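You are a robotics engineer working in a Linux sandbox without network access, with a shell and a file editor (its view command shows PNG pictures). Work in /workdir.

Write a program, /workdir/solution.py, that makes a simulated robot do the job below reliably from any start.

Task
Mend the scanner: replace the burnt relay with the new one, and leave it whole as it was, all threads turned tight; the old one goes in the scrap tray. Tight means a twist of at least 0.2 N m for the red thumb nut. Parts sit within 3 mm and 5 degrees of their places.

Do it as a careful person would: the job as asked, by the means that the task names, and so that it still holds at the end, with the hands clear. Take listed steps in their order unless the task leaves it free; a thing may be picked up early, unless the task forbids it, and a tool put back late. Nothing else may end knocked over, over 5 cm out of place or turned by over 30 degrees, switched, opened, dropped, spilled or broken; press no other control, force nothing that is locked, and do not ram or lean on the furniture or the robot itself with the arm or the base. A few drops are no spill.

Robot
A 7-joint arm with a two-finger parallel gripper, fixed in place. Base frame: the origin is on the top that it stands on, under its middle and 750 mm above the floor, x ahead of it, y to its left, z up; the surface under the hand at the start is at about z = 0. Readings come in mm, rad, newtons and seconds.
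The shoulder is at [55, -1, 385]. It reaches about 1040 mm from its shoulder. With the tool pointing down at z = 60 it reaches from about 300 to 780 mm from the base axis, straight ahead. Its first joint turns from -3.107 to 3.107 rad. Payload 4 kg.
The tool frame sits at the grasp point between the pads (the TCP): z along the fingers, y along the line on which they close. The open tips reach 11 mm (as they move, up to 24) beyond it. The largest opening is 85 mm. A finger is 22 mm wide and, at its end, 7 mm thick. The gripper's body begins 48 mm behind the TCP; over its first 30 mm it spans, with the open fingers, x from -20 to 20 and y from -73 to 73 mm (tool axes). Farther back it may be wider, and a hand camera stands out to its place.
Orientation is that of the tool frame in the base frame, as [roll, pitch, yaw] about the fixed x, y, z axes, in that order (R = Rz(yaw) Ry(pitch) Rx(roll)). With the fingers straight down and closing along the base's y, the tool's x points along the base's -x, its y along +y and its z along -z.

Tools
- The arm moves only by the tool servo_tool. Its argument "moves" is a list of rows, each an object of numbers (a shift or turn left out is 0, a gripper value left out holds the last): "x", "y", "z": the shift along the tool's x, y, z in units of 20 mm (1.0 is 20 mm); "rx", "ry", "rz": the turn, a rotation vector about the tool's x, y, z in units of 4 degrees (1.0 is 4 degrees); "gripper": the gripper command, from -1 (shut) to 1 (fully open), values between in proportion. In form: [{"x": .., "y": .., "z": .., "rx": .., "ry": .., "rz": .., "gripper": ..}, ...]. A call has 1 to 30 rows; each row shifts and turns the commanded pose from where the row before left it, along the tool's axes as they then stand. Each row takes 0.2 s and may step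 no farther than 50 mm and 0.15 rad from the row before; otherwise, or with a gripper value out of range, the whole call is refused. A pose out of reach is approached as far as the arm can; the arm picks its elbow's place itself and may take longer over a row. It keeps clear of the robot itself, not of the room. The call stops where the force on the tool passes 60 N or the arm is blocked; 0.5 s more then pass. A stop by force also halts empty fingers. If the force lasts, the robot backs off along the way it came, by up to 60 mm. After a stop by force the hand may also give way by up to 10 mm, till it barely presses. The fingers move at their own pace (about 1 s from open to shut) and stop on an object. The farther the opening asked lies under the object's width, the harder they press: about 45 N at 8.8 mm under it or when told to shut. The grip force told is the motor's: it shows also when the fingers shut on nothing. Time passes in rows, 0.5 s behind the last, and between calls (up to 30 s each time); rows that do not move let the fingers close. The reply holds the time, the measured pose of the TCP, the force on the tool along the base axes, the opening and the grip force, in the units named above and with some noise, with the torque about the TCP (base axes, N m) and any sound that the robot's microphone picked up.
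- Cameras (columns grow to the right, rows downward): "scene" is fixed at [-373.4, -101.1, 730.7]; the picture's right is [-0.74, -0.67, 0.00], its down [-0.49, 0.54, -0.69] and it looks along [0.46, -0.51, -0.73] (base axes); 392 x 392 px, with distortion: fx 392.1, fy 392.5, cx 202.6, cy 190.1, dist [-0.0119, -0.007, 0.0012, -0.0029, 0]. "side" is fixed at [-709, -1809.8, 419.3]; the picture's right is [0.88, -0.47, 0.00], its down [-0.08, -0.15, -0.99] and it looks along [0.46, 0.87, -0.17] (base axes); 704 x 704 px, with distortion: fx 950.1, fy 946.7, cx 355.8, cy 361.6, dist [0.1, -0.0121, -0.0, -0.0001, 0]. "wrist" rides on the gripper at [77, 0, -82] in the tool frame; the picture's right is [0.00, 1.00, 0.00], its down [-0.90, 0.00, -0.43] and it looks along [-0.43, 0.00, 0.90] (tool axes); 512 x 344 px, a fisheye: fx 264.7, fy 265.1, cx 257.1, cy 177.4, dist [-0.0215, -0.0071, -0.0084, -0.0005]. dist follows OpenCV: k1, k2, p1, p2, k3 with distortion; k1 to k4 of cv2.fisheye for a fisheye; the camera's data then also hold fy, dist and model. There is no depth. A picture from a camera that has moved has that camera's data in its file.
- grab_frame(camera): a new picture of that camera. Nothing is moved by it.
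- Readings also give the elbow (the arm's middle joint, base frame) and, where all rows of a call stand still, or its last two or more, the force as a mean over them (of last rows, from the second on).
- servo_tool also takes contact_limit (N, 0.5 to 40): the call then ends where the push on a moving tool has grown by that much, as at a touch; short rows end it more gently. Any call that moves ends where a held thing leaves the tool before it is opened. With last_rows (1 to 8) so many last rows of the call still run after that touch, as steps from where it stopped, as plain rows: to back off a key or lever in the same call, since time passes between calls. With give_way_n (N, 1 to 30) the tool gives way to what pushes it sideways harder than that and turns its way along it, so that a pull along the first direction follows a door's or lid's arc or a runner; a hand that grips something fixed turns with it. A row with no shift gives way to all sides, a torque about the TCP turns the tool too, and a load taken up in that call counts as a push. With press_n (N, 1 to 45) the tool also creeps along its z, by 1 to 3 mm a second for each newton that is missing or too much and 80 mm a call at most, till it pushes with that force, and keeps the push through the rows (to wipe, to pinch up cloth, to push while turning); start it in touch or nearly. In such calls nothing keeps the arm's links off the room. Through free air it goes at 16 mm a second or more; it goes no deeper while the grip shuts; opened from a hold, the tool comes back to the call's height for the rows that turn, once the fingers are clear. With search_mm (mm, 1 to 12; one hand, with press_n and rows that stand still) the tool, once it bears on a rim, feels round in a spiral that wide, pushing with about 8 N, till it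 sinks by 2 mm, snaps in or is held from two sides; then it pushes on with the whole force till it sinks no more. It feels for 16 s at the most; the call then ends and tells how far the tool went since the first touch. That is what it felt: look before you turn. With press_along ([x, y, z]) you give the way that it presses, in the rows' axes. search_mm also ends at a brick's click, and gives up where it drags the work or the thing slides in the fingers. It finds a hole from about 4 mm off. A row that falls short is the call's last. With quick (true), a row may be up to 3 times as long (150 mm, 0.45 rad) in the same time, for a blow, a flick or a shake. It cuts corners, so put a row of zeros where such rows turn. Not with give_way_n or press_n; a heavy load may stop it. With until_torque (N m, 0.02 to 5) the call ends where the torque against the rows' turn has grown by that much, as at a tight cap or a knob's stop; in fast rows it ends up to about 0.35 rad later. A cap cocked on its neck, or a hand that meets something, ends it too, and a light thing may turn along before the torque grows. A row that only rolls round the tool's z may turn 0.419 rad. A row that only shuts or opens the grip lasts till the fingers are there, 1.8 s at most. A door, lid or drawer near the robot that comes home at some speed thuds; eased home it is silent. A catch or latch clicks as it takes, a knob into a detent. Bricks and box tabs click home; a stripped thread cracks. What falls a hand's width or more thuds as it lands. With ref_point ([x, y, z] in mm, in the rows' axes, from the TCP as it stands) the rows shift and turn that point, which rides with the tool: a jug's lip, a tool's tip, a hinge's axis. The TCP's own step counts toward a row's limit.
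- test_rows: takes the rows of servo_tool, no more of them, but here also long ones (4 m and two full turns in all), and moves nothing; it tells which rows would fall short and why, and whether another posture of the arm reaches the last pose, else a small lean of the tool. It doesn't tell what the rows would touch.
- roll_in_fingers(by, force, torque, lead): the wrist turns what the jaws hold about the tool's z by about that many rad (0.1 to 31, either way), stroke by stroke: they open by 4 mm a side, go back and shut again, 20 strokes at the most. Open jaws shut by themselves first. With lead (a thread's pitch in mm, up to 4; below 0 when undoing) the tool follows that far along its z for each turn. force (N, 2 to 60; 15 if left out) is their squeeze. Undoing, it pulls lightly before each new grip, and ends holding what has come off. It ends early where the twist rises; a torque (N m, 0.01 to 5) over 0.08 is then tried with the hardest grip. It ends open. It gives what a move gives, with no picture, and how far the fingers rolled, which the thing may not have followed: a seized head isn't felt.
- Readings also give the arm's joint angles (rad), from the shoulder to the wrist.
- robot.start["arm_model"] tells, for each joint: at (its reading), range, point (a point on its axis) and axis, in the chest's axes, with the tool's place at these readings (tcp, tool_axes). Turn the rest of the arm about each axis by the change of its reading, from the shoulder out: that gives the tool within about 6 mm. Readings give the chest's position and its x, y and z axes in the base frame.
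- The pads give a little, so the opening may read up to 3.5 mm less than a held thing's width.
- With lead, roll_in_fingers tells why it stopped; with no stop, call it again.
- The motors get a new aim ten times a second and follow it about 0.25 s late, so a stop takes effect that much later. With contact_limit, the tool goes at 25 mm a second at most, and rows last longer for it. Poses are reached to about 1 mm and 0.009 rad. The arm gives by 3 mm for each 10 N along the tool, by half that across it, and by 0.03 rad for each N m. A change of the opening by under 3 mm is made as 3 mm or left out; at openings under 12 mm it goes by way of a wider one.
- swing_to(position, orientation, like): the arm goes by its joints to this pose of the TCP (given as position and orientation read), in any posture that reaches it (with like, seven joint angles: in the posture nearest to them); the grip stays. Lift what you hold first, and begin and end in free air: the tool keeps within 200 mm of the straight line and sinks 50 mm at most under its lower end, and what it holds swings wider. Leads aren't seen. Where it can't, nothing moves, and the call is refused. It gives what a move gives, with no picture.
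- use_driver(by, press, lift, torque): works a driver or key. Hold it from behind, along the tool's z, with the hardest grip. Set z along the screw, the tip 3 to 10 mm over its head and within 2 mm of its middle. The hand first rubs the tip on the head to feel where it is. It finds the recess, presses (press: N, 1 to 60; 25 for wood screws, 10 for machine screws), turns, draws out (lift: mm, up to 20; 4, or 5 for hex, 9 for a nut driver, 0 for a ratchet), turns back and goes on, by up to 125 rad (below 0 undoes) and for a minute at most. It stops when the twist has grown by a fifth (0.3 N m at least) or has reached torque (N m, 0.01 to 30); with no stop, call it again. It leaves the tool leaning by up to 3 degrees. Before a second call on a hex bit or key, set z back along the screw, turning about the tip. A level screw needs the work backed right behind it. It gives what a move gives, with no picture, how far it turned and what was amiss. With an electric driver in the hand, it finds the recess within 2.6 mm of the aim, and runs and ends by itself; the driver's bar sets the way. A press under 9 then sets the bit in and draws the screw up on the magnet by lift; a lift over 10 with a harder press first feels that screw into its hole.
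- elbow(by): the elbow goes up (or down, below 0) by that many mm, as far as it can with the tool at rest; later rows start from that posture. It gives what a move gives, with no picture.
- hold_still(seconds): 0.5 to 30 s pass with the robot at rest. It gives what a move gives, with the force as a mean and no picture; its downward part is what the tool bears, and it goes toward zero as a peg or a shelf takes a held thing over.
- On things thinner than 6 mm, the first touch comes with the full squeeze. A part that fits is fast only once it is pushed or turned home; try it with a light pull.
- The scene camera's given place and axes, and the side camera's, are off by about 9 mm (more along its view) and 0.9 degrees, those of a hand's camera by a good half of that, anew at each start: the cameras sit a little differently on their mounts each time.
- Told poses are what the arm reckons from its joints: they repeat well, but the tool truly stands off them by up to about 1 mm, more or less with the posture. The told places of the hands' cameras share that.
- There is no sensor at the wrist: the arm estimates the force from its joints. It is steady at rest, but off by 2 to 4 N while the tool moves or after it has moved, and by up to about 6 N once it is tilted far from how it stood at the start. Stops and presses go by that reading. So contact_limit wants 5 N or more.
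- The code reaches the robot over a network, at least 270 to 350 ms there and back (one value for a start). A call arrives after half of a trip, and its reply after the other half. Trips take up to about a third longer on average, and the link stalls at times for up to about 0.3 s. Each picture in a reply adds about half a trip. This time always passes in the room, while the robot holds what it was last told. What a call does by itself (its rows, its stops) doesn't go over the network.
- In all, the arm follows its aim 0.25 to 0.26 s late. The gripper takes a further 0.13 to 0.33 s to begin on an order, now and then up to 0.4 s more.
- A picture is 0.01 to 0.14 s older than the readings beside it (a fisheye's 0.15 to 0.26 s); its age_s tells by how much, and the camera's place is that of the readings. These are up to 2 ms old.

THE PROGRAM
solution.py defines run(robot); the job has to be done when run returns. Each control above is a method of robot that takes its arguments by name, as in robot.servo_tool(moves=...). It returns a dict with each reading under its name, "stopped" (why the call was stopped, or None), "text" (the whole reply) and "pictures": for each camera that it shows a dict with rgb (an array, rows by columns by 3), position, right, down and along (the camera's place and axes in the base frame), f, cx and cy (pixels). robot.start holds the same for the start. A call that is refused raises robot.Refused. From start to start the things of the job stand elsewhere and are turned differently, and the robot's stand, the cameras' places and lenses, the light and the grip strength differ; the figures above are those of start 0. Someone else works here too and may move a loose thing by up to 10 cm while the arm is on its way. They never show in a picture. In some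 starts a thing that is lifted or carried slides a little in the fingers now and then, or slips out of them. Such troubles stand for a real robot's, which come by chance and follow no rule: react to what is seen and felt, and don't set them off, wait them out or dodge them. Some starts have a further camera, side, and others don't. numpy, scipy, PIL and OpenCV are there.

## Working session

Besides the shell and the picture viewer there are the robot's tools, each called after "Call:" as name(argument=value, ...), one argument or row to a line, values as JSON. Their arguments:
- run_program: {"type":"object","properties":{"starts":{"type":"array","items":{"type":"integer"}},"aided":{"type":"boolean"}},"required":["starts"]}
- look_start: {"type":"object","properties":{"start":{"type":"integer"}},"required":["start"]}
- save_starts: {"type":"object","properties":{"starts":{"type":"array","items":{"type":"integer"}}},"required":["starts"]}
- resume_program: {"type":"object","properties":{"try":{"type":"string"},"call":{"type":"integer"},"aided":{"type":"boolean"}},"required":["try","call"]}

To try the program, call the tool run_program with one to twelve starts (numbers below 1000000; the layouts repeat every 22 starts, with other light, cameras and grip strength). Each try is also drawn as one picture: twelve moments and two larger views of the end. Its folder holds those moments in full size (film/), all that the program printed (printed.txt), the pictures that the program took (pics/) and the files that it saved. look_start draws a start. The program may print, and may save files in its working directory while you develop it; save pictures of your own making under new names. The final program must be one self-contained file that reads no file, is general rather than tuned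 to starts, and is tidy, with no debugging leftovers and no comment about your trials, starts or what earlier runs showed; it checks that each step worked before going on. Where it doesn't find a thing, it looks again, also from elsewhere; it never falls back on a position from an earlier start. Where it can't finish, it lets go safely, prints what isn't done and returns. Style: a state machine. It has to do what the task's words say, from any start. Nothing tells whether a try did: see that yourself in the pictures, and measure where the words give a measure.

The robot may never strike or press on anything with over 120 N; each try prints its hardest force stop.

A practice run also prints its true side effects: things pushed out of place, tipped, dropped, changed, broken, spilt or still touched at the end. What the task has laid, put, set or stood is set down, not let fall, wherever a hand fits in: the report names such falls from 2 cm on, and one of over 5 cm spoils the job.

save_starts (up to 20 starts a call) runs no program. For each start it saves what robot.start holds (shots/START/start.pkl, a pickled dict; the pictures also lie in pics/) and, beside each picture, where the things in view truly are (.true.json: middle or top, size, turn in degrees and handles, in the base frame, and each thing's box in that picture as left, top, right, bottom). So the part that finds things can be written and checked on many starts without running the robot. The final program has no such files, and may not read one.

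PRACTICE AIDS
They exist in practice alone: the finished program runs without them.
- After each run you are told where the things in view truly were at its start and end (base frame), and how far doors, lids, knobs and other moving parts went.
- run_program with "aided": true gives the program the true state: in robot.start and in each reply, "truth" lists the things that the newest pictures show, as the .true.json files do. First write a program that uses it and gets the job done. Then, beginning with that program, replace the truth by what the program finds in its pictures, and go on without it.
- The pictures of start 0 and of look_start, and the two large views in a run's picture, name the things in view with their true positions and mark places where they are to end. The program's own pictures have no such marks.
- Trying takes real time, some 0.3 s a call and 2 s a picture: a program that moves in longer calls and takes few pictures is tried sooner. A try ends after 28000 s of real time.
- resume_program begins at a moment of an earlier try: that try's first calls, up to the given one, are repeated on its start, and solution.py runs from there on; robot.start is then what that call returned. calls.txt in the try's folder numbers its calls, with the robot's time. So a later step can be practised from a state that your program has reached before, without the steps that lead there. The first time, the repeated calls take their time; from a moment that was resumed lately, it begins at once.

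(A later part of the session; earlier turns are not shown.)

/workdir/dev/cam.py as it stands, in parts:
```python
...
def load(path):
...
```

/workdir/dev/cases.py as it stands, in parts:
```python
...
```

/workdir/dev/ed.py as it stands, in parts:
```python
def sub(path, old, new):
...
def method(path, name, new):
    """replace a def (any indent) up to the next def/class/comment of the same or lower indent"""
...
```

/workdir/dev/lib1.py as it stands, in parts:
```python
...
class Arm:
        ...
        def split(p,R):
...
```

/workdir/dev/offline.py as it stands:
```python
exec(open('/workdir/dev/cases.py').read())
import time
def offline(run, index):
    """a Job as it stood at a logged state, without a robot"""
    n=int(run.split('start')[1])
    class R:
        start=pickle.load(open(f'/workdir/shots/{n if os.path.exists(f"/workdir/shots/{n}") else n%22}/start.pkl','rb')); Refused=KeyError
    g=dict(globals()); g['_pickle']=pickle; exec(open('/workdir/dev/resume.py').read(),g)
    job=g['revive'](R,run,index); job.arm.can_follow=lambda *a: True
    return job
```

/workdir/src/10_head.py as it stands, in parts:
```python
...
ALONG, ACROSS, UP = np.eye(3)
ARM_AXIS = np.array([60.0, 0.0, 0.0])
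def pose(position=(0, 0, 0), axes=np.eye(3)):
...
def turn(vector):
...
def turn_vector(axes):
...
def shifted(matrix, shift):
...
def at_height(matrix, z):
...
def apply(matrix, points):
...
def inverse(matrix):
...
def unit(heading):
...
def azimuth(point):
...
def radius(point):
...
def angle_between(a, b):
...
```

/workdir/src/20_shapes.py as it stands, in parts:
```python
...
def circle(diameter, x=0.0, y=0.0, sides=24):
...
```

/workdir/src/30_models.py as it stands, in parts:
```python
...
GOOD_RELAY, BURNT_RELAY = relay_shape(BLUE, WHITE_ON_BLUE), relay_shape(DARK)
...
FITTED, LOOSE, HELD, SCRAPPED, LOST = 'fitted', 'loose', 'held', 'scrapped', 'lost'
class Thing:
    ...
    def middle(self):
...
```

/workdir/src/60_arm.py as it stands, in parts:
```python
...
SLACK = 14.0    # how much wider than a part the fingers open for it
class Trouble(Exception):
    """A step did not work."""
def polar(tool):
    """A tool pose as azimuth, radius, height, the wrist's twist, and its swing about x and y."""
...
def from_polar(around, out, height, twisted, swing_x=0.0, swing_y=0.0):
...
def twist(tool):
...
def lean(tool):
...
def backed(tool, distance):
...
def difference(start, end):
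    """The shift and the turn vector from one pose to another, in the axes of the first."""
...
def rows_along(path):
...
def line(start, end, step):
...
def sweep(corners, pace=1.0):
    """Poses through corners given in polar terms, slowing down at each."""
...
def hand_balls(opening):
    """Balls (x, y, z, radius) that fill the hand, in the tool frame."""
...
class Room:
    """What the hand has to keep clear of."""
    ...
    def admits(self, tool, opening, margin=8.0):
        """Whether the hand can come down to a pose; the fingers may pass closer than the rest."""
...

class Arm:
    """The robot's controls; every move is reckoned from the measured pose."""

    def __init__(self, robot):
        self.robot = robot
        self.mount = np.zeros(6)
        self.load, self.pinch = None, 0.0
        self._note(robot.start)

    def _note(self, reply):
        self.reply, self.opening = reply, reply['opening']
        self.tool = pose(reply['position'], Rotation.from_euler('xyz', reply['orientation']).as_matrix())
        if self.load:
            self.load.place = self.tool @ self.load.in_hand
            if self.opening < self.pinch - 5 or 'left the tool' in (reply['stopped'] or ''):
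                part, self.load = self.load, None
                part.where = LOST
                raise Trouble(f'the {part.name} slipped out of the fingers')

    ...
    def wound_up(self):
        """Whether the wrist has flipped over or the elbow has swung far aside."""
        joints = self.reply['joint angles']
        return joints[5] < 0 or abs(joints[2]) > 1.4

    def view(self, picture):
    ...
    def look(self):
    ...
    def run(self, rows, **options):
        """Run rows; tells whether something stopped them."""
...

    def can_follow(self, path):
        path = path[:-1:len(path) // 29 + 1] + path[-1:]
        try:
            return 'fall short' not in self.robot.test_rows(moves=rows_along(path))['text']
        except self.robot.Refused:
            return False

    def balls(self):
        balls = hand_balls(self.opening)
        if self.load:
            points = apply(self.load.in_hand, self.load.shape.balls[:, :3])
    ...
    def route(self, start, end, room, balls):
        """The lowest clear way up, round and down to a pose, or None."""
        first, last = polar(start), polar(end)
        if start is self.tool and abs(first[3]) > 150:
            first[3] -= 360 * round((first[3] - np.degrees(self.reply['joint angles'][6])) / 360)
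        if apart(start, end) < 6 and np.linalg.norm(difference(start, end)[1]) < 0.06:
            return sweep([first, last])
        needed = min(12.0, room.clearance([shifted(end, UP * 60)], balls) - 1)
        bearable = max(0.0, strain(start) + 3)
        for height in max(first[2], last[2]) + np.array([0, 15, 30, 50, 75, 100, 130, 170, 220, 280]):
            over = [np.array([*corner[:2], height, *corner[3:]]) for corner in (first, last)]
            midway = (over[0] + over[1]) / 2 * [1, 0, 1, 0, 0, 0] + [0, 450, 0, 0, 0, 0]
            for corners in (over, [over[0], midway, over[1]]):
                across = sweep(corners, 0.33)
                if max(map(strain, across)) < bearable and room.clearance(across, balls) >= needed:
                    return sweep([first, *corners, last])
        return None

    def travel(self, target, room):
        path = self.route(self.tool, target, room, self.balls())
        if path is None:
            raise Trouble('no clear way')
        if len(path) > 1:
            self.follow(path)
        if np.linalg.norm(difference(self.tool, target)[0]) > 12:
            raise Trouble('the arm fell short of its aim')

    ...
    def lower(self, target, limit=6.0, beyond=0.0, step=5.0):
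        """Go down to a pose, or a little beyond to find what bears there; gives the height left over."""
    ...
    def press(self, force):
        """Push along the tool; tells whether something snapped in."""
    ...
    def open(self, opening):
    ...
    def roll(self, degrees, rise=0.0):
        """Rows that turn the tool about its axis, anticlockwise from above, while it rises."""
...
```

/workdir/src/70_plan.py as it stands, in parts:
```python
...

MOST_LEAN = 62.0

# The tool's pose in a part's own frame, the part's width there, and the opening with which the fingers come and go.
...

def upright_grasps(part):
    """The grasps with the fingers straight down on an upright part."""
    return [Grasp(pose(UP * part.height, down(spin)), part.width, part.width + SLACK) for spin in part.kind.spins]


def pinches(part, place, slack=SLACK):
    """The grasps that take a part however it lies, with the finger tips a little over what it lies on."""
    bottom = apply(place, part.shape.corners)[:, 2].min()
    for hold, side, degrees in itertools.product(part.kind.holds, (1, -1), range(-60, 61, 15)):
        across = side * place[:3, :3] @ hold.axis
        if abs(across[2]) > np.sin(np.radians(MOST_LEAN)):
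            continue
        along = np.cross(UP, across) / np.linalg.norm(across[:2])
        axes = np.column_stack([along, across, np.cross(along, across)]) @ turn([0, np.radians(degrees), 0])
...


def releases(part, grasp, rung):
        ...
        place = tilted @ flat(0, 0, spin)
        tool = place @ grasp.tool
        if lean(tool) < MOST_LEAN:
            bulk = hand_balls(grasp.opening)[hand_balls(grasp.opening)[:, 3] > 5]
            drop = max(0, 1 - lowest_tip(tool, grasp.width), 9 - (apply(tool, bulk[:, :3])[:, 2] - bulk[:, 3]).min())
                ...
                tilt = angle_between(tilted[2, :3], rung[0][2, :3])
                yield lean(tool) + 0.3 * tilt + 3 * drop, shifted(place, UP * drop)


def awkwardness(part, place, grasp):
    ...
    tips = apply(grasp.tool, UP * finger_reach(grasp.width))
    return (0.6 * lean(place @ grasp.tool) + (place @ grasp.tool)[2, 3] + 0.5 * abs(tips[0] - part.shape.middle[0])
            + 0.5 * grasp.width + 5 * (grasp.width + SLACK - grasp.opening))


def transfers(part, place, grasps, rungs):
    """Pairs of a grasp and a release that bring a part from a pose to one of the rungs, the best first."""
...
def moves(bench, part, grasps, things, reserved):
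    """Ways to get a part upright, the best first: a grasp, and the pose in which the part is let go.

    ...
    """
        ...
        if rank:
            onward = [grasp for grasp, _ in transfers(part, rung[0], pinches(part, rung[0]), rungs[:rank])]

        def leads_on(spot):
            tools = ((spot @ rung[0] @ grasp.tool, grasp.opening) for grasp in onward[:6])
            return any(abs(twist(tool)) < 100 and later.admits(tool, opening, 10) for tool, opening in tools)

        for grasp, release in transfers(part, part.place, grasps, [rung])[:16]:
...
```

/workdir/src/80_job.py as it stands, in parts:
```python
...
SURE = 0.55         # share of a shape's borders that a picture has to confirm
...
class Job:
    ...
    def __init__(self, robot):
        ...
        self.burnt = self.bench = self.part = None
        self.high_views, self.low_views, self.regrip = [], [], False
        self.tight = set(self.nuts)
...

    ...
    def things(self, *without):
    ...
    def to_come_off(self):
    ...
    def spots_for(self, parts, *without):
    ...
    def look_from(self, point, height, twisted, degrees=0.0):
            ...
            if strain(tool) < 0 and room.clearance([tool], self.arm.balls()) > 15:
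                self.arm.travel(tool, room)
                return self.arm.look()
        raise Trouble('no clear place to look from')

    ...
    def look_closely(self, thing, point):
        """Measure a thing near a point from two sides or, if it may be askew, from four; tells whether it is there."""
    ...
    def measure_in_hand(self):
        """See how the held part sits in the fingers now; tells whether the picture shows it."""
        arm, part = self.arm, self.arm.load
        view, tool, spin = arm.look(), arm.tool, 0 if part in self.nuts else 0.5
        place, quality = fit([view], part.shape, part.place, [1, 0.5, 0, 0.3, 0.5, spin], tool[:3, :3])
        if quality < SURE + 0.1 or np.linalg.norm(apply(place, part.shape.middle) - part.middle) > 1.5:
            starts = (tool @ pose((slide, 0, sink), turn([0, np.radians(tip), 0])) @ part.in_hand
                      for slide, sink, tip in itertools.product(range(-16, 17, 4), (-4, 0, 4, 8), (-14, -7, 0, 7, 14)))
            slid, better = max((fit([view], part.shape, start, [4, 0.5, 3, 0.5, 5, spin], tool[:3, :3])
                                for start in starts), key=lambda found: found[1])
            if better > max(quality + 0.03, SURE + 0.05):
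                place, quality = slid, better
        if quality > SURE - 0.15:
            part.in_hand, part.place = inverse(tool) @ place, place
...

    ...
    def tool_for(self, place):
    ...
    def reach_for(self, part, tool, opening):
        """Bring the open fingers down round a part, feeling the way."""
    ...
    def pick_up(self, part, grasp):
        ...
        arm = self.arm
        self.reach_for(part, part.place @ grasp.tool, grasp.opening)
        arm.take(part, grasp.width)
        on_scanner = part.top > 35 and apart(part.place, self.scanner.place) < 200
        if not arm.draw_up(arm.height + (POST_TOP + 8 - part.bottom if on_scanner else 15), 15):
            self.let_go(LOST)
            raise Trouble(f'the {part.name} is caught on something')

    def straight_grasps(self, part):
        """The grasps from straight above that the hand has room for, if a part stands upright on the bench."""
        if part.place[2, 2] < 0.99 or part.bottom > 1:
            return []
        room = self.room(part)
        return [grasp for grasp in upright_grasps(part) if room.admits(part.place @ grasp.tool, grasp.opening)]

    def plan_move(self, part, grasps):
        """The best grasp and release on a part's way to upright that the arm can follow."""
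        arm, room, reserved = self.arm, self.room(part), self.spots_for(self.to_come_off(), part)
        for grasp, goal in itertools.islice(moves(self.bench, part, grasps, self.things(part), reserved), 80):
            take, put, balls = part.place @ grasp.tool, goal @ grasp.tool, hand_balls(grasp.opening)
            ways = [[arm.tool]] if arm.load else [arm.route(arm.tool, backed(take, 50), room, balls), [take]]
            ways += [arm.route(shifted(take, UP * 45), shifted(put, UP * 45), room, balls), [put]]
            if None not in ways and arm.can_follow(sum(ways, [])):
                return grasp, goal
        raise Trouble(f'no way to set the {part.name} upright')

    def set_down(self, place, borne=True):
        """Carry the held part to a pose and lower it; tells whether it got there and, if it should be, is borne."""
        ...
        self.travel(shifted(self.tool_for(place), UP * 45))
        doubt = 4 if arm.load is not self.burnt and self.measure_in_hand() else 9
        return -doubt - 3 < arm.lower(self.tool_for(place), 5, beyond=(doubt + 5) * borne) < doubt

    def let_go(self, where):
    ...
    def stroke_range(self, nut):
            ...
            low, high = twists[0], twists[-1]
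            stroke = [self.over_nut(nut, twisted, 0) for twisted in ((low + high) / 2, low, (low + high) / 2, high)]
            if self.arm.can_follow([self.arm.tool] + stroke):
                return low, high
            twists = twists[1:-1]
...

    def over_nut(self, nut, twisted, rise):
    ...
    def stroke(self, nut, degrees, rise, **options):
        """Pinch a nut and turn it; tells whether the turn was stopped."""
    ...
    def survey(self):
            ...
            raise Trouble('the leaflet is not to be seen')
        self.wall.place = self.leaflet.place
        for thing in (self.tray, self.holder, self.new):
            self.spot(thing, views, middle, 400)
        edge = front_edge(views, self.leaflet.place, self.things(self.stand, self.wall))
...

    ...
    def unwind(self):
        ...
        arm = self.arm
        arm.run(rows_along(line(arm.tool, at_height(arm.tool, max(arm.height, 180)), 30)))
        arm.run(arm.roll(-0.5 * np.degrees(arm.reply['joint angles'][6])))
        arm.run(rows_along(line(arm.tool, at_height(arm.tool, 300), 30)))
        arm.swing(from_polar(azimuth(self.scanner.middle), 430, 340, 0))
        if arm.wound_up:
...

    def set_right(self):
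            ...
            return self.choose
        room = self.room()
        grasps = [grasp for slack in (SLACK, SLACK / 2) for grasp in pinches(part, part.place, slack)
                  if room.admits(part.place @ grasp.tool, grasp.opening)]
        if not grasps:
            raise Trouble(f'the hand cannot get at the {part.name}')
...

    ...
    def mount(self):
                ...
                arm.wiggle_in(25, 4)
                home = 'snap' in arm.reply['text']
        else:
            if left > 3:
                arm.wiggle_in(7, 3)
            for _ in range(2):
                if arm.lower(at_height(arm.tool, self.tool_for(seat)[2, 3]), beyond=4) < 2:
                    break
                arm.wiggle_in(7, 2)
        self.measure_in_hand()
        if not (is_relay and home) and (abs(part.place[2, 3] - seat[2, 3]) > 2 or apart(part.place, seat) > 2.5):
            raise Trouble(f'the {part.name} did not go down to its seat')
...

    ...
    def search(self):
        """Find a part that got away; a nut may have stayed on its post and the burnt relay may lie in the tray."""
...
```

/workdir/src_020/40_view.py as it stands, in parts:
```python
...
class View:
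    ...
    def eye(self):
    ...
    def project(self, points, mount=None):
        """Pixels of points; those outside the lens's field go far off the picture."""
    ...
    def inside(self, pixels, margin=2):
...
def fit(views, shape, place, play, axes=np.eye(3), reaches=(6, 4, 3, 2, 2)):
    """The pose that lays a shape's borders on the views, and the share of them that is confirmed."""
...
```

```bash
cd /workdir && cat > /tmp/e.py <<'EOF'
exec(open('/workdir/dev/ed.py').read())
sub('60_arm.py', '''class Arm:
    """The robot's controls; every move is reckoned from the measured pose."""

    def __init__(self, robot):
        self.robot = robot
        self.mount = np.zeros(6)
''', '''class Linkage:
    """The arm's joints; left to itself, the arm turns them as little as it can."""

    def __init__(self, start):
        model, chest = start['arm_model'], pose(start['chest position'], np.transpose(start['chest axes']))
        self.angles, self.limits = np.array(model['at']), np.transpose(model['range'])
        self.points, self.axes = apply(chest, model['point']), model['axis'] @ chest[:3, :3].T
        self.tool = chest @ pose(model['tcp'], np.transpose(model['tool_axes']))

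    def posture(self, joints):
        """The tool's pose, and a point and the axis of each joint."""
        link, points, axes = np.eye(4), [], []
        for point, axis, turned in zip(self.points, self.axes, turn(self.axes * (joints - self.angles)[:, None])):
            points.append(apply(link, point))
            axes.append(link[:3, :3] @ axis)
            link = link @ pose(point - turned @ point, turned)
        return link @ self.tool, np.array(points), np.array(axes)

    def forearms(self, joints, path):
        """Balls that fill the elbow and the forearm, at each pose of a path."""
        for target in path:
            for _ in range(2):
                tool, points, axes = self.posture(joints)
                slopes = np.vstack([np.cross(axes, tool[:3, 3] - points).T / 1000, axes.T])
                miss = np.append((target - tool)[:3, 3] / 1000, turn_vector(target[:3, :3] @ tool[:3, :3].T))
                wanted = joints + np.linalg.lstsq(slopes, miss, rcond=0.003)[0]
                free = np.clip(wanted, *self.limits) == wanted
                joints = joints + np.linalg.lstsq(slopes * free, miss, rcond=0.003)[0]
            yield np.column_stack([[points[3], points[3:5].mean(0), points[4]], [95, 85, 65]])


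class Arm:
    """The robot's controls; every move is reckoned from the measured pose."""

    def __init__(self, robot):
        self.robot, self.linkage = robot, Linkage(robot.start)
        self.mount, self.backdrop = np.zeros(6), None
''')
sub('60_arm.py', '''        self.reply, self.opening = reply, reply['opening']
''', '''        self.reply, self.opening, self.joints = reply, reply['opening'], np.array(reply['joint angles'])
''')
sub('60_arm.py', '''        """Whether the wrist has flipped over or the elbow has swung far aside."""
        joints = self.reply['joint angles']
        return joints[5] < 0 or abs(joints[2]) > 1.4
''', '''        """Whether the wrist is bent over backward."""
        return self.joints[5] < 0
''')
method('60_arm.py', 'follow', '''
    def raise_elbow(self):
        if abs(self.joints[2]) > 0.45:
            self._note(self.robot.elbow(by=300))

    def elbow_room(self, path):
        """How many poses of a path can be taken before the elbow swings too near the backdrop."""
        if self.backdrop is None:
            return len(path)
        gaps = [self.backdrop.gaps(np.eye(4), balls)[0].min() for balls in self.linkage.forearms(self.joints, path)]
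        return next((count for count, gap in enumerate(gaps) if gap < min(25, gaps[0] - 4)), len(path))

    def glide(self, path):
        """Go along a path, raising the elbow where it needs that; tells whether something stopped the arm."""
        for _ in range(5):
            count = self.elbow_room(path)
            stopped = self.run(rows_along(path[:count]))
            if stopped or count == len(path):
                return stopped
            self.raise_elbow()
            path = [self.tool] + path[count:]
        raise Trouble('no room for the elbow')

    def follow(self, path):
        if self.glide(path):
            raise Trouble(f"the arm was stopped: {self.reply['stopped']}")
''')
method('60_arm.py', 'can_follow', '''
    def can_follow(self, path):
        if self.elbow_room(path) < len(path):
            return False
        rows = rows_along(path[:-1:len(path) // 29 + 1] + path[-1:])
        try:
            return 'fall short' not in self.robot.test_rows(moves=rows)['text']
        except self.robot.Refused:
            return False
''')
sub('60_arm.py', "np.degrees(self.reply['joint angles'][6])", "np.degrees(self.joints[6])")
sub('60_arm.py', '''        if len(path) > 1:
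            self.follow(path)
''', '''        self.follow(path)
''')
sub('80_job.py', '''                self.arm.travel(tool, room)
                return self.arm.look()''', '''                self.arm.travel(tool, room)
                self.arm.raise_elbow()
                return self.arm.look()''')
sub('80_job.py', '''        self.wall.place = self.leaflet.place
''', '''        self.wall.place = self.leaflet.place
        self.arm.backdrop = Room([self.leaflet, self.wall])
''')
sub('80_job.py', '''        arm.run(rows_along(line(arm.tool, at_height(arm.tool, max(arm.height, 180)), 30)))
        arm.run(arm.roll(-0.5 * np.degrees(arm.reply['joint angles'][6])))
        arm.run(rows_along(line(arm.tool, at_height(arm.tool, 300), 30)))
''', '''        arm.glide(line(arm.tool, at_height(arm.tool, max(arm.height, 180)), 30))
        arm.glide(line(arm.tool, arm.tool @ pose(axes=turn(UP * arm.joints[6] / 2)), 30))
        arm.glide(line(arm.tool, at_height(arm.tool, 300), 30))
''')
sub('80_job.py', '''            stroke = [self.over_nut(nut, twisted, 0) for twisted in ((low + high) / 2, low, (low + high) / 2, high)]
            if self.arm.can_follow([self.arm.tool] + stroke):
''', '''            stroke = [self.over_nut(nut, twisted, 0) for twisted in twists[len(twists) // 2::-1] + twists]
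            if self.arm.can_follow(sweep([polar(self.arm.tool), polar(stroke[0])]) + stroke):
''')
sub('80_job.py', '''            slid, better = max((fit([view], part.shape, start, [4, 0.5, 3, 0.5, 5, spin], tool[:3, :3])
                                for start in starts), key=lambda found: found[1])
            if better > max(quality + 0.03, SURE + 0.05):
                place, quality = slid, better
''', '''            fits = (fit([view], part.shape, start, [4, 0.5, 3, 0.5, 5, spin], tool[:3, :3]) for start in starts)
            place, quality = max([(place, quality)] + [found for found in fits if found[1] > SURE + 0.05], key=likelihood)
''')
sub('80_job.py', '''        view, tool, spin = arm.look(), arm.tool, 0 if part in self.nuts else 0.5
''', '''        view, tool, spin = arm.look(), arm.tool, 0 if part in self.nuts else 0.5

        def slid(place):
            return np.linalg.norm(apply(place, part.shape.middle) - part.middle)

        def likelihood(found):
            return found[1] - 0.014 * slid(found[0]) - 0.001 * angle_between(found[0][:3, 2], part.place[:3, 2])

''')
sub('80_job.py', "np.linalg.norm(apply(place, part.shape.middle) - part.middle) > 1.5:", "slid(place) > 1.5:")
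sub('80_job.py', '''        doubt = 4 if arm.load is not self.burnt and self.measure_in_hand() else 9
        return -doubt - 3 < arm.lower(self.tool_for(place), 5, beyond=(doubt + 5) * borne) < doubt
''', '''        for _ in range(2):
            doubt = 4 if arm.load is not self.burnt and self.measure_in_hand() else 9
            if -doubt - 3 < arm.lower(self.tool_for(place), 5, beyond=(doubt + 5) * borne) < doubt:
                return True
        return False
''')
sub('80_job.py', "home = 'snap' in arm.reply['text']\n", "home = 'snap' in arm.reply['text'] or arm.press(22)\n")
sub('70_plan.py', '''            onward = [grasp for grasp, _ in transfers(part, rung[0], pinches(part, rung[0]), rungs[:rank])]

        def leads_on(spot):
            tools = ((spot @ rung[0] @ grasp.tool, grasp.opening) for grasp in onward[:6])
            return any(abs(twist(tool)) < 100 and later.admits(tool, opening, 10) for tool, opening in tools)
''', '''            onward = [grasp for grasp, release in transfers(part, rung[0], pinches(part, rung[0]), rungs[:rank])
                      if max(lean(rung[0] @ grasp.tool), lean(release @ grasp.tool)) < EASY_LEAN]

        def leads_on(spot):
            tools = ((spot @ rung[0] @ grasp.tool, grasp.opening) for grasp in onward[:6])
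            return any(is_handy(tool) and later.admits(tool, opening, 10) for tool, opening in tools)
''')
sub('70_plan.py', "MOST_LEAN = 62.0\n", "EASY_LEAN, MOST_LEAN = 53.0, 62.0\n")
sub('70_plan.py', '''def upright_grasps(part):''', '''def is_handy(tool):
    """Whether the wrist is not twisted far and the fingers do not point away from the base."""
    return abs(twist(tool)) < 115 and tool[:3, 2] @ unit(azimuth(tool[:3, 3])) < 0.35


def upright_grasps(part):''')
sub('70_plan.py', "yield lean(tool) + 0.3 * tilt + 3 * drop,", "yield lean(tool) + 2 * max(0, lean(tool) - EASY_LEAN) + 0.3 * tilt + 3 * drop,")
EOF
python /tmp/e.py; cat > /tmp/d.py <<'EOF'
exec(open('/workdir/dev/offline.py').read())
job=offline('025_start17',10)
for part in (job.new,job.nuts[0],*job.plates):
    rungs=part.kind.ladder
    for rank in range(1,len(rungs)):
        rung=rungs[rank]
        T=transfers(part, rung[0], list(pinches(part, rung[0])), rungs[:rank])
        print(part.name,rank,len(T),[(round(lean(rung[0]@g.tool)),round(lean(r@g.tool)),g.width,round(angle_between(r[2,:3],UP))) for g,r in T[:7]])
EOF
python /tmp/d.py
```

```text
new relay 1 14 [(60, 30, 27.8, 0), (60, 30, 27.8, 0), (60, 30, 27.8, 0), (60, 30, 27.8, 0), (45, 45, 27.8, 0), (45, 45, 27.8, 0), (45, 45, 27.8, 0)]
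new relay 2 28 [(60, 30, 15.9, 0), (60, 30, 15.9, 0), (60, 30, 15.9, 0), (60, 30, 15.9, 0), (45, 45, 15.9, 0), (45, 45, 15.9, 0), (45, 45, 15.9, 0)]
new relay 3 28 [(60, 30, 15.9, 90), (60, 30, 15.9, 90), (60, 30, 15.9, 90), (60, 30, 15.9, 90), (45, 45, 15.9, 90), (45, 45, 15.9, 90), (45, 45, 15.9, 90)]
first thumb nut 1 972 [(30, 9, 26, 0), (30, 9, 26, 0), (30, 9, 26, 0), (30, 9, 26, 0), (30, 9, 26, 0), (30, 9, 26, 0), (30, 9, 26, 0)]
first thumb nut 2 560 [(30, 5, 26, 55), (30, 5, 26, 55), (30, 5, 26, 55), (30, 5, 26, 55), (45, 6, 26, 39), (45, 6, 26, 39), (30, 5, 26, 55)]
first thumb nut 3 168 [(60, 30, 26, 90), (60, 30, 26, 90), (60, 30, 26, 90), (60, 30, 26, 90), (60, 30, 26, 90), (60, 30, 26, 90), (60, 30, 26, 90)]
shield plate 1 16 [(55, 45, 4, 45), (55, 45, 4, 45), (56, 47, 4, 45), (56, 47, 4, 45), (56, 47, 4, 45), (56, 47, 4, 45), (60, 52, 4, 45)]
shield plate 2 72 [(0, 35, 11.5, 145), (0, 35, 11.5, 145), (0, 35, 11.5, 145), (0, 35, 11.5, 145), (0, 35, 11.5, 145), (0, 35, 11.5, 145), (0, 35, 11.5, 145)]
driver board 1 20 [(46, 45, 1.7, 45), (46, 45, 1.7, 45), (48, 47, 1.7, 45), (48, 47, 1.7, 45), (48, 47, 1.7, 45), (48, 47, 1.7, 45), (53, 52, 1.7, 45)]
driver board 2 76 [(0, 44, 21.6, 136), (0, 44, 21.6, 136), (0, 44, 21.6, 136), (0, 44, 21.6, 136), (0, 44, 21.6, 136), (0, 44, 21.6, 136), (0, 44, 21.6, 136)]
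hold-down bar 1 110 [(0, 45, 10, 45), (0, 45, 10, 45), (15, 47, 10, 45), (15, 47, 10, 45), (15, 47, 10, 45), (15, 47, 10, 45), (15, 47, 10, 45)]
hold-down bar 2 280 [(0, 45, 22, 135), (0, 45, 22, 135), (0, 45, 22, 135), (0, 45, 22, 135), (0, 45, 22, 135), (0, 45, 22, 135), (0, 45, 22, 135)]
```

```bash
cd /workdir && cat > /tmp/e.py <<'EOF'
exec(open('/workdir/dev/ed.py').read())
sub('70_plan.py', "EASY_LEAN, MOST_LEAN = 53.0, 62.0\n", "EASY_LEAN, MOST_LEAN = 57.0, 62.0\n")
sub('70_plan.py', "yield lean(tool) + 2 * max(0, lean(tool) - EASY_LEAN) + 0.3 * tilt + 3 * drop,", "yield lean_cost(tool) + 0.3 * tilt + 3 * drop,")
sub('70_plan.py', '''    return (0.6 * lean(place @ grasp.tool) + (place @ grasp.tool)[2, 3] + 0.5 * abs(tips[0] - part.shape.middle[0])
            + 0.5 * grasp.width + 5 * (grasp.width + SLACK - grasp.opening))''', '''    tool = place @ grasp.tool
    return (0.6 * lean_cost(tool) + tool[2, 3] + 0.5 * abs(tips[0] - part.shape.middle[0])
            + 0.5 * grasp.width + 5 * (grasp.width + SLACK - grasp.opening))''')
sub('70_plan.py', '''def is_handy(tool):''', '''def lean_cost(tool):
    return lean(tool) + 10 * max(0.0, lean(tool) - EASY_LEAN)


def is_handy(tool):''')
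method('80_job.py', 'plan_move', '''
    def plan_move(self, part, grasps):
        """The best grasp and release on a part's way to upright that the arm can follow."""
        arm, room, reserved = self.arm, self.room(part), self.spots_for(self.to_come_off(), part)
        for grasp, goal in itertools.islice(moves(self.bench, part, grasps, self.things(part), reserved), 200):
            take, put = part.place @ grasp.tool, goal @ grasp.tool
            there = [arm.tool] if arm.load else self.way_to(take, grasp.opening)
            onward = arm.route(shifted(take, UP * 45), shifted(put, UP * 45), room, hand_balls(grasp.opening))
            if onward and arm.can_follow(there + onward + [put]):
                return grasp, goal
        raise Trouble(f'no way to set the {part.name} upright')
''')
sub('80_job.py', '''    def plan_move(self, part, grasps):''', '''    def way_to(self, tool, opening):
        """The empty hand's way into a grasp, or None if there is no room for the hand or the elbow."""
        arm, room = self.arm, self.room()
        path = room.admits(tool, opening) and arm.route(arm.tool, backed(tool, 50), room, arm.balls())
        return path + [tool] if path and arm.elbow_room(path + [tool]) > len(path) else None

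    def plan_move(self, part, grasps):''')
sub('80_job.py', '''        room = self.room()
        grasps = [grasp for slack in (SLACK, SLACK / 2) for grasp in pinches(part, part.place, slack)
                  if room.admits(part.place @ grasp.tool, grasp.opening)]
''', '''        grasps = [grasp for slack in (SLACK, SLACK / 2) for grasp in pinches(part, part.place, slack)
                  if not self.has_failed(part.place @ grasp.tool) and self.way_to(part.place @ grasp.tool, grasp.opening)]
''')
sub('80_job.py', '''        self.reach_for(part, part.place @ grasp.tool, grasp.opening)
        arm.take(part, grasp.width)
''', '''        self.failed_grasps.append(part.place @ grasp.tool)
        self.reach_for(part, part.place @ grasp.tool, grasp.opening)
        arm.take(part, grasp.width)
''')
sub('80_job.py', '''            raise Trouble(f'the {part.name} is caught on something')
''', '''            raise Trouble(f'the {part.name} is caught on something')
        self.failed_grasps.clear()

    def has_failed(self, tool):
        """Whether a grasp like this one has just been tried in vain."""
        changes = (difference(failed, tool) for failed in self.failed_grasps)
        return any(np.linalg.norm(shift) < 3 and np.linalg.norm(vector) < 0.1 for shift, vector in changes)
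''')
sub('80_job.py', "self.high_views, self.low_views, self.regrip = [], [], False", "self.high_views, self.low_views, self.failed_grasps, self.regrip = [], [], [], False")
EOF
python /tmp/e.py; python /tmp/d.py | cut -c1-150; cat > /tmp/d2.py <<'EOF'
exec(open('/workdir/dev/offline.py').read())
# plan for the initial relay in each layout, from the ring's last pose
for run in sorted(glob.glob('/workdir/runs/0[12][06]_start*'),key=lambda r:int(r.split('start')[1]))[int(sys.argv[1])::2]:
    run=os.path.basename(run)
    if run[:3] not in ('016','020'): continue
    rec=pickle.load(open(f'/workdir/runs/{run}/states.pkl','rb'))
    m=re.search(r'locate GOOD_RELAY spot<look_closely.* at \[(.*)\]',open(f'/workdir/runs/{run}/log.txt').read()); v=np.array(m[1].split(),float)
    job=offline(run,0); part=job.new; arm=job.arm; arm.backdrop=Room([job.leaflet,job.wall])
    part.place=pose(v[:3],Rotation.from_euler('xyz',v[3:],degrees=True).as_matrix()); part.place=shifted(part.place,-UP*part.bottom); part.where=LOOSE
    arm.can_follow=lambda path: arm.elbow_room(path)==len(path)
    p=part.middle+60*unit(azimuth(part.middle)-135); arm.tool=from_polar(azimuth(p),np.clip(radius(p),290,670),106,-135)
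    from scipy.optimize import least_squares
    def res(q):
        F=arm.linkage.posture(q)[0]; return np.concatenate([(F-arm.tool)[:3,3]/300,turn_vector(F[:3,:3]@arm.tool[:3,:3].T),[q[2]-0.3]])
    arm.joints=least_squares(res,[np.radians(azimuth(p)),0.6,0.3,1.6,0,1,-2.3]).x
    t=time.time()
    grasps=[g for slack in (SLACK,SLACK/2) for g in pinches(part,part.place,slack) if job.way_to(part.place@g.tool,g.opening)]
    t1=time.time()-t
    try:
        g,goal=job.plan_move(part,grasps); take,put=part.place@g.tool,goal@g.tool
        out=lambda T: T[:3,2]@unit(azimuth(T[:3,3]))
        print(f'{run} wall {-apply(inverse(job.leaflet.place),ARM_AXIS)[1]:.0f} n{len(grasps)} take r{radius(take[:3,3]):.0f} lean {lean(take):.0f} out {out(take):.1f} tw {twist(take):.0f} z {take[2,3]:.1f} w{g.width} op{g.opening}; put r{radius(put[:3,3]):.0f} lean {lean(put):.0f} out {out(put):.1f} tw {twist(put):.0f} tilt {angle_between(goal[2,:3],UP):.0f} {t1:.0f}+{time.time()-t-t1:.0f}s',flush=True)
    except Trouble as e: print(run,len(grasps),e,f'{time.time()-t:.1f}s')
EOF
(python /tmp/d2.py 0 > /tmp/p0.txt 2>&1 &) ; python /tmp/d2.py 1 > /tmp/p1.txt 2>&1; sleep 15; cat /tmp/p0.txt /tmp/p1.txt
```

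```text
new relay 1 14 [(45, 45, 27.8, 0), (45, 45, 27.8, 0), (45, 45, 27.8, 0), (45, 45, 27.8, 0), (60, 30, 27.8, 0), (60, 30, 27.8, 0), (60, 30, 27.8, 0)]
new relay 2 28 [(45, 45, 15.9, 0), (45, 45, 15.9, 0), (45, 45, 15.9, 0), (45, 45, 15.9, 0), (60, 30, 15.9, 0), (60, 30, 15.9, 0), (60, 30, 15.9, 0)]
new relay 3 28 [(45, 45, 15.9, 90), (45, 45, 15.9, 90), (45, 45, 15.9, 90), (45, 45, 15.9, 90), (60, 30, 15.9, 90), (60, 30, 15.9, 90), (60, 30, 15.9,
first thumb nut 1 972 [(30, 9, 26, 0), (30, 9, 26, 0), (30, 9, 26, 0), (30, 9, 26, 0), (30, 9, 26, 0), (30, 9, 26, 0), (30, 9, 26, 0)]
first thumb nut 2 560 [(30, 5, 26, 55), (30, 5, 26, 55), (30, 5, 26, 55), (30, 5, 26, 55), (45, 6, 26, 39), (45, 6, 26, 39), (30, 5, 26, 55)]
first thumb nut 3 168 [(45, 45, 26, 90), (45, 45, 26, 90), (45, 45, 26, 90), (45, 45, 26, 90), (45, 45, 26, 90), (45, 45, 26, 90), (45, 45, 26, 90)]
shield plate 1 16 [(55, 45, 4, 45), (55, 45, 4, 45), (56, 47, 4, 45), (56, 47, 4, 45), (56, 47, 4, 45), (56, 47, 4, 45), (60, 52, 4, 45)]
shield plate 2 72 [(0, 35, 11.5, 145), (0, 35, 11.5, 145), (0, 35, 11.5, 145), (0, 35, 11.5, 145), (0, 35, 11.5, 145), (0, 35, 11.5, 145), (0, 35, 11.
driver board 1 20 [(46, 45, 1.7, 45), (46, 45, 1.7, 45), (48, 47, 1.7, 45), (48, 47, 1.7, 45), (48, 47, 1.7, 45), (48, 47, 1.7, 45), (53, 52, 1.7, 45)
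driver board 2 76 [(0, 44, 21.6, 136), (0, 44, 21.6, 136), (0, 44, 21.6, 136), (0, 44, 21.6, 136), (0, 44, 21.6, 136), (0, 44, 21.6, 136), (0, 44, 21.
hold-down bar 1 110 [(0, 45, 10, 45), (0, 45, 10, 45), (15, 47, 10, 45), (15, 47, 10, 45), (15, 47, 10, 45), (15, 47, 10, 45), (15, 47, 10, 45)]
hold-down bar 2 280 [(0, 45, 22, 135), (0, 45, 22, 135), (0, 45, 22, 135), (0, 45, 22, 135), (0, 45, 22, 135), (0, 45, 22, 135), (0, 45, 22, 135)]
016_start1 wall 145 n33 take r775 lean 30 out 0.3 tw 131 z 28.1 w27.8 op41.8; put r507 lean 30 out -0.2 tw 61 tilt 90 2+1s
016_start4 wall 110 n78 take r495 lean 0 out -0.0 tw -100 z 25.5 w27.8 op41.8; put r506 lean 0 out 0.0 tw -73 tilt 90 6+1s
016_start6 wall 60 n78 take r686 lean 2 out 0.0 tw -134 z 26.0 w27.8 op41.8; put r506 lean 1 out 0.0 tw -63 tilt 90 5+1s
016_start8 wall 70 n60 take r421 lean 0 out 0.0 tw -1 z 25.5 w27.8 op41.8; put r526 lean 1 out -0.0 tw -90 tilt 90 4+1s
016_start10 wall 21 n96 take r534 lean 45 out -0.0 tw 89 z 26.6 w27.8 op41.8; put r498 lean 44 out 0.5 tw 50 tilt 0 6+1s
016_start12 wall 74 n82 take r489 lean 30 out 0.5 tw -159 z 29.2 w27.8 op41.8; put r558 lean 59 out 0.8 tw 29 tilt 0 6+2s
020_start15 wall -60 n72 take r671 lean 45 out 0.7 tw -13 z 26.9 w27.8 op41.8; put r492 lean 46 out -0.5 tw -48 tilt 0 4+1s
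020_start17 wall 169 n94 take r443 lean 30 out 0.3 tw 133 z 28.2 w27.8 op41.8; put r530 lean 61 out 0.6 tw 47 tilt 0 6+5s
020_start18 wall 163 n88 take r609 lean 1 out -0.0 tw 4 z 25.9 w27.8 op41.8; put r477 lean 2 out -0.0 tw -15 tilt 90 5+2s
020_start20 wall 120 n34 take r739 lean 15 out 0.2 tw -154 z 27.7 w27.8 op41.8; put r507 lean 13 out -0.0 tw -87 tilt 90 2+1s
020_start22 wall 147 n54 take r735 lean 15 out 0.2 tw 141 z 27.9 w27.8 op41.8; put r505 lean 16 out -0.1 tw 63 tilt 90 3+2s
020_start33 wall 65 n68 take r687 lean 4 out 0.0 tw -151 z 26.7 w31 op45.0; put r426 lean 1 out -0.0 tw -18 tilt 90 4+1s
016_start2 wall 80 n115 take r573 lean 45 out 0.4 tw 56 z 26.5 w27.8 op41.8; put r451 lean 45 out -0.6 tw 23 tilt 0 8+1s
016_start3 wall 35 n67 take r622 lean 45 out 0.6 tw 22 z 28.7 w27.8 op41.8; put r543 lean 33 out -0.5 tw 17 tilt 0 3+1s
016_start5 wall 72 n78 take r503 lean 30 out -0.1 tw 77 z 31.1 w27.8 op41.8; put r552 lean 60 out 0.6 tw 45 tilt 0 7+1s
016_start7 wall 64 n79 take r659 lean 0 out 0.0 tw -137 z 25.5 w27.8 op41.8; put r500 lean 0 out 0.0 tw -68 tilt 90 6+1s
016_start9 wall 278 n82 take r622 lean 46 out 0.5 tw -141 z 28.9 w27.8 op41.8; put r547 lean 58 out -0.1 tw 97 tilt 0 5+5s
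016_start11 wall 66 n64 take r686 lean 1 out -0.0 tw -62 z 25.7 w27.8 op41.8; put r599 lean 3 out 0.0 tw -77 tilt 90 3+1s
020_start14 wall 175 n70 take r587 lean 0 out 0.0 tw -41 z 25.4 w27.8 op41.8; put r508 lean 2 out 0.0 tw 71 tilt 90 3+2s
020_start16 wall 98 n40 take r697 lean 45 out 0.6 tw 30 z 26.3 w27.8 op41.8; put r576 lean 47 out -0.3 tw -67 tilt 0 2+1s
020_start19 wall 30 n92 take r577 lean 45 out 0.2 tw 74 z 26.5 w27.8 op41.8; put r581 lean 41 out -0.2 tw 72 tilt 0 4+1s
020_start21 wall 232 n28 take r639 lean 2 out 0.0 tw 153 z 25.7 w31 op45.0; put r502 lean 0 out 0.0 tw 48 tilt 90 2+2s
020_start24 wall 78 n114 take r575 lean 45 out 0.4 tw 54 z 26.8 w27.8 op41.8; put r452 lean 47 out -0.7 tw 23 tilt 0 8+1s
020_start34 wall 72 n88 take r489 lean 30 out 0.5 tw -158 z 29.4 w27.8 op41.8; put r536 lean 57 out -0.3 tw 113 tilt 0 7+2s
```

```bash
cd /workdir && cat > /tmp/e.py <<'EOF'
exec(open('/workdir/dev/ed.py').read())
sub('70_plan.py', "EASY_LEAN, MOST_LEAN = 57.0, 62.0\n", "MOST_LEAN = 57.0\n")
method('70_plan.py', 'lean_cost', '')
sub('70_plan.py', "\n\n\n\n\ndef is_handy", "\n\n\ndef is_handy")
sub('70_plan.py', "yield lean_cost(tool)", "yield lean(tool)")
sub('70_plan.py', "0.6 * lean_cost(tool)", "0.6 * lean(tool)")
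sub('70_plan.py', "range(-60, 61, 15)", "(-52, -45, -38, -30, -15, 0, 15, 30, 38, 45, 52)")
sub('70_plan.py', '''[grasp for grasp, release in transfers(part, rung[0], pinches(part, rung[0]), rungs[:rank])
                      if max(lean(rung[0] @ grasp.tool), lean(release @ grasp.tool)) < EASY_LEAN]''', '''[grasp for grasp, _ in transfers(part, rung[0], pinches(part, rung[0]), rungs[:rank])]''')
sub('70_plan.py', "yield lean(tool) + 0.3 * tilt", "yield lean(tool) ** 2 / 45 + 0.3 * tilt")
sub('70_plan.py', "0.6 * lean(tool) +", "lean(tool) ** 2 / 55 +")
EOF
python /tmp/e.py; python /tmp/d.py | cut -c1-150; cat > /tmp/d3.py <<'EOF'
exec(open('/workdir/dev/offline.py').read())
ims=[]
for run in ['020_start15','016_start10','020_start19','016_start3','016_start6','020_start17','016_start9','020_start21']:
    rec=pickle.load(open(f'runs/{run}/states.pkl','rb')); K={n:p for n,p,w in rec[0][3]}
    fs=wr(run); v=lv(fs[2],85,rec[0][2])
    im=cv2.resize(v.rgb[:,:,::-1],None,fx=1,fy=1).copy()
    for y,c in ((200,(255,0,0)),(240,(0,0,255)),(280,(0,160,0))):
        pts=v.project(apply(K['leaflet'],[[x,y,0] for x in range(-700,701,25)]))
        for p in pts:
            if v.inside(p): cv2.circle(im,tuple(np.round(p).astype(int)),1,c,-1)
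    cv2.putText(im,run,(5,15),0,.5,(0,255,255)); ims.append(im)
cv2.imwrite('/tmp/a.png',np.vstack([np.hstack(ims[:4]),np.hstack(ims[4:])]))
EOF
python /tmp/d3.py
```

```text
new relay 1 12 [(52, 38, 27.8, 0), (52, 38, 27.8, 0), (52, 38, 27.8, 0), (52, 38, 27.8, 0), (45, 45, 27.8, 0), (45, 45, 27.8, 0), (45, 45, 27.8, 0)]
new relay 2 22 [(52, 38, 15.9, 0), (52, 38, 15.9, 0), (52, 38, 15.9, 0), (52, 38, 15.9, 0), (45, 45, 15.9, 0), (45, 45, 15.9, 0), (45, 45, 15.9, 0)]
new relay 3 20 [(52, 38, 15.9, 90), (52, 38, 15.9, 90), (52, 38, 15.9, 90), (52, 38, 15.9, 90), (45, 45, 15.9, 90), (45, 45, 15.9, 90), (45, 45, 15.9,
first thumb nut 1 1044 [(30, 9, 26, 0), (30, 9, 26, 0), (30, 9, 26, 0), (30, 9, 26, 0), (30, 9, 26, 0), (30, 9, 26, 0), (30, 9, 26, 0)]
first thumb nut 2 514 [(15, 20, 26, 55), (15, 20, 26, 55), (15, 20, 26, 55), (15, 20, 26, 55), (30, 5, 26, 55), (30, 5, 26, 55), (15, 20, 26, 55)]
first thumb nut 3 156 [(52, 38, 26, 90), (52, 38, 26, 90), (52, 38, 26, 90), (52, 38, 26, 90), (52, 38, 26, 90), (52, 38, 26, 90), (52, 38, 26, 90)]
shield plate 1 6 [(55, 45, 4, 45), (55, 45, 4, 45), (56, 47, 4, 45), (56, 47, 4, 45), (56, 47, 4, 45), (56, 47, 4, 45)]
shield plate 2 80 [(0, 35, 11.5, 145), (0, 35, 11.5, 145), (0, 35, 11.5, 145), (0, 35, 11.5, 145), (0, 35, 11.5, 145), (0, 35, 11.5, 145), (0, 35, 11.
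driver board 1 14 [(46, 45, 1.7, 45), (46, 45, 1.7, 45), (48, 47, 1.7, 45), (48, 47, 1.7, 45), (48, 47, 1.7, 45), (48, 47, 1.7, 45), (53, 52, 1.7, 45)
driver board 2 76 [(0, 44, 21.6, 136), (0, 44, 21.6, 136), (0, 44, 21.6, 136), (0, 44, 21.6, 136), (0, 44, 21.6, 136), (0, 44, 21.6, 136), (0, 44, 21.
hold-down bar 1 110 [(0, 45, 10, 45), (0, 45, 10, 45), (15, 47, 10, 45), (15, 47, 10, 45), (15, 47, 10, 45), (15, 47, 10, 45), (15, 47, 10, 45)]
hold-down bar 2 280 [(0, 45, 22, 135), (0, 45, 22, 135), (0, 45, 22, 135), (0, 45, 22, 135), (0, 45, 22, 135), (0, 45, 22, 135), (0, 45, 22, 135)]
```

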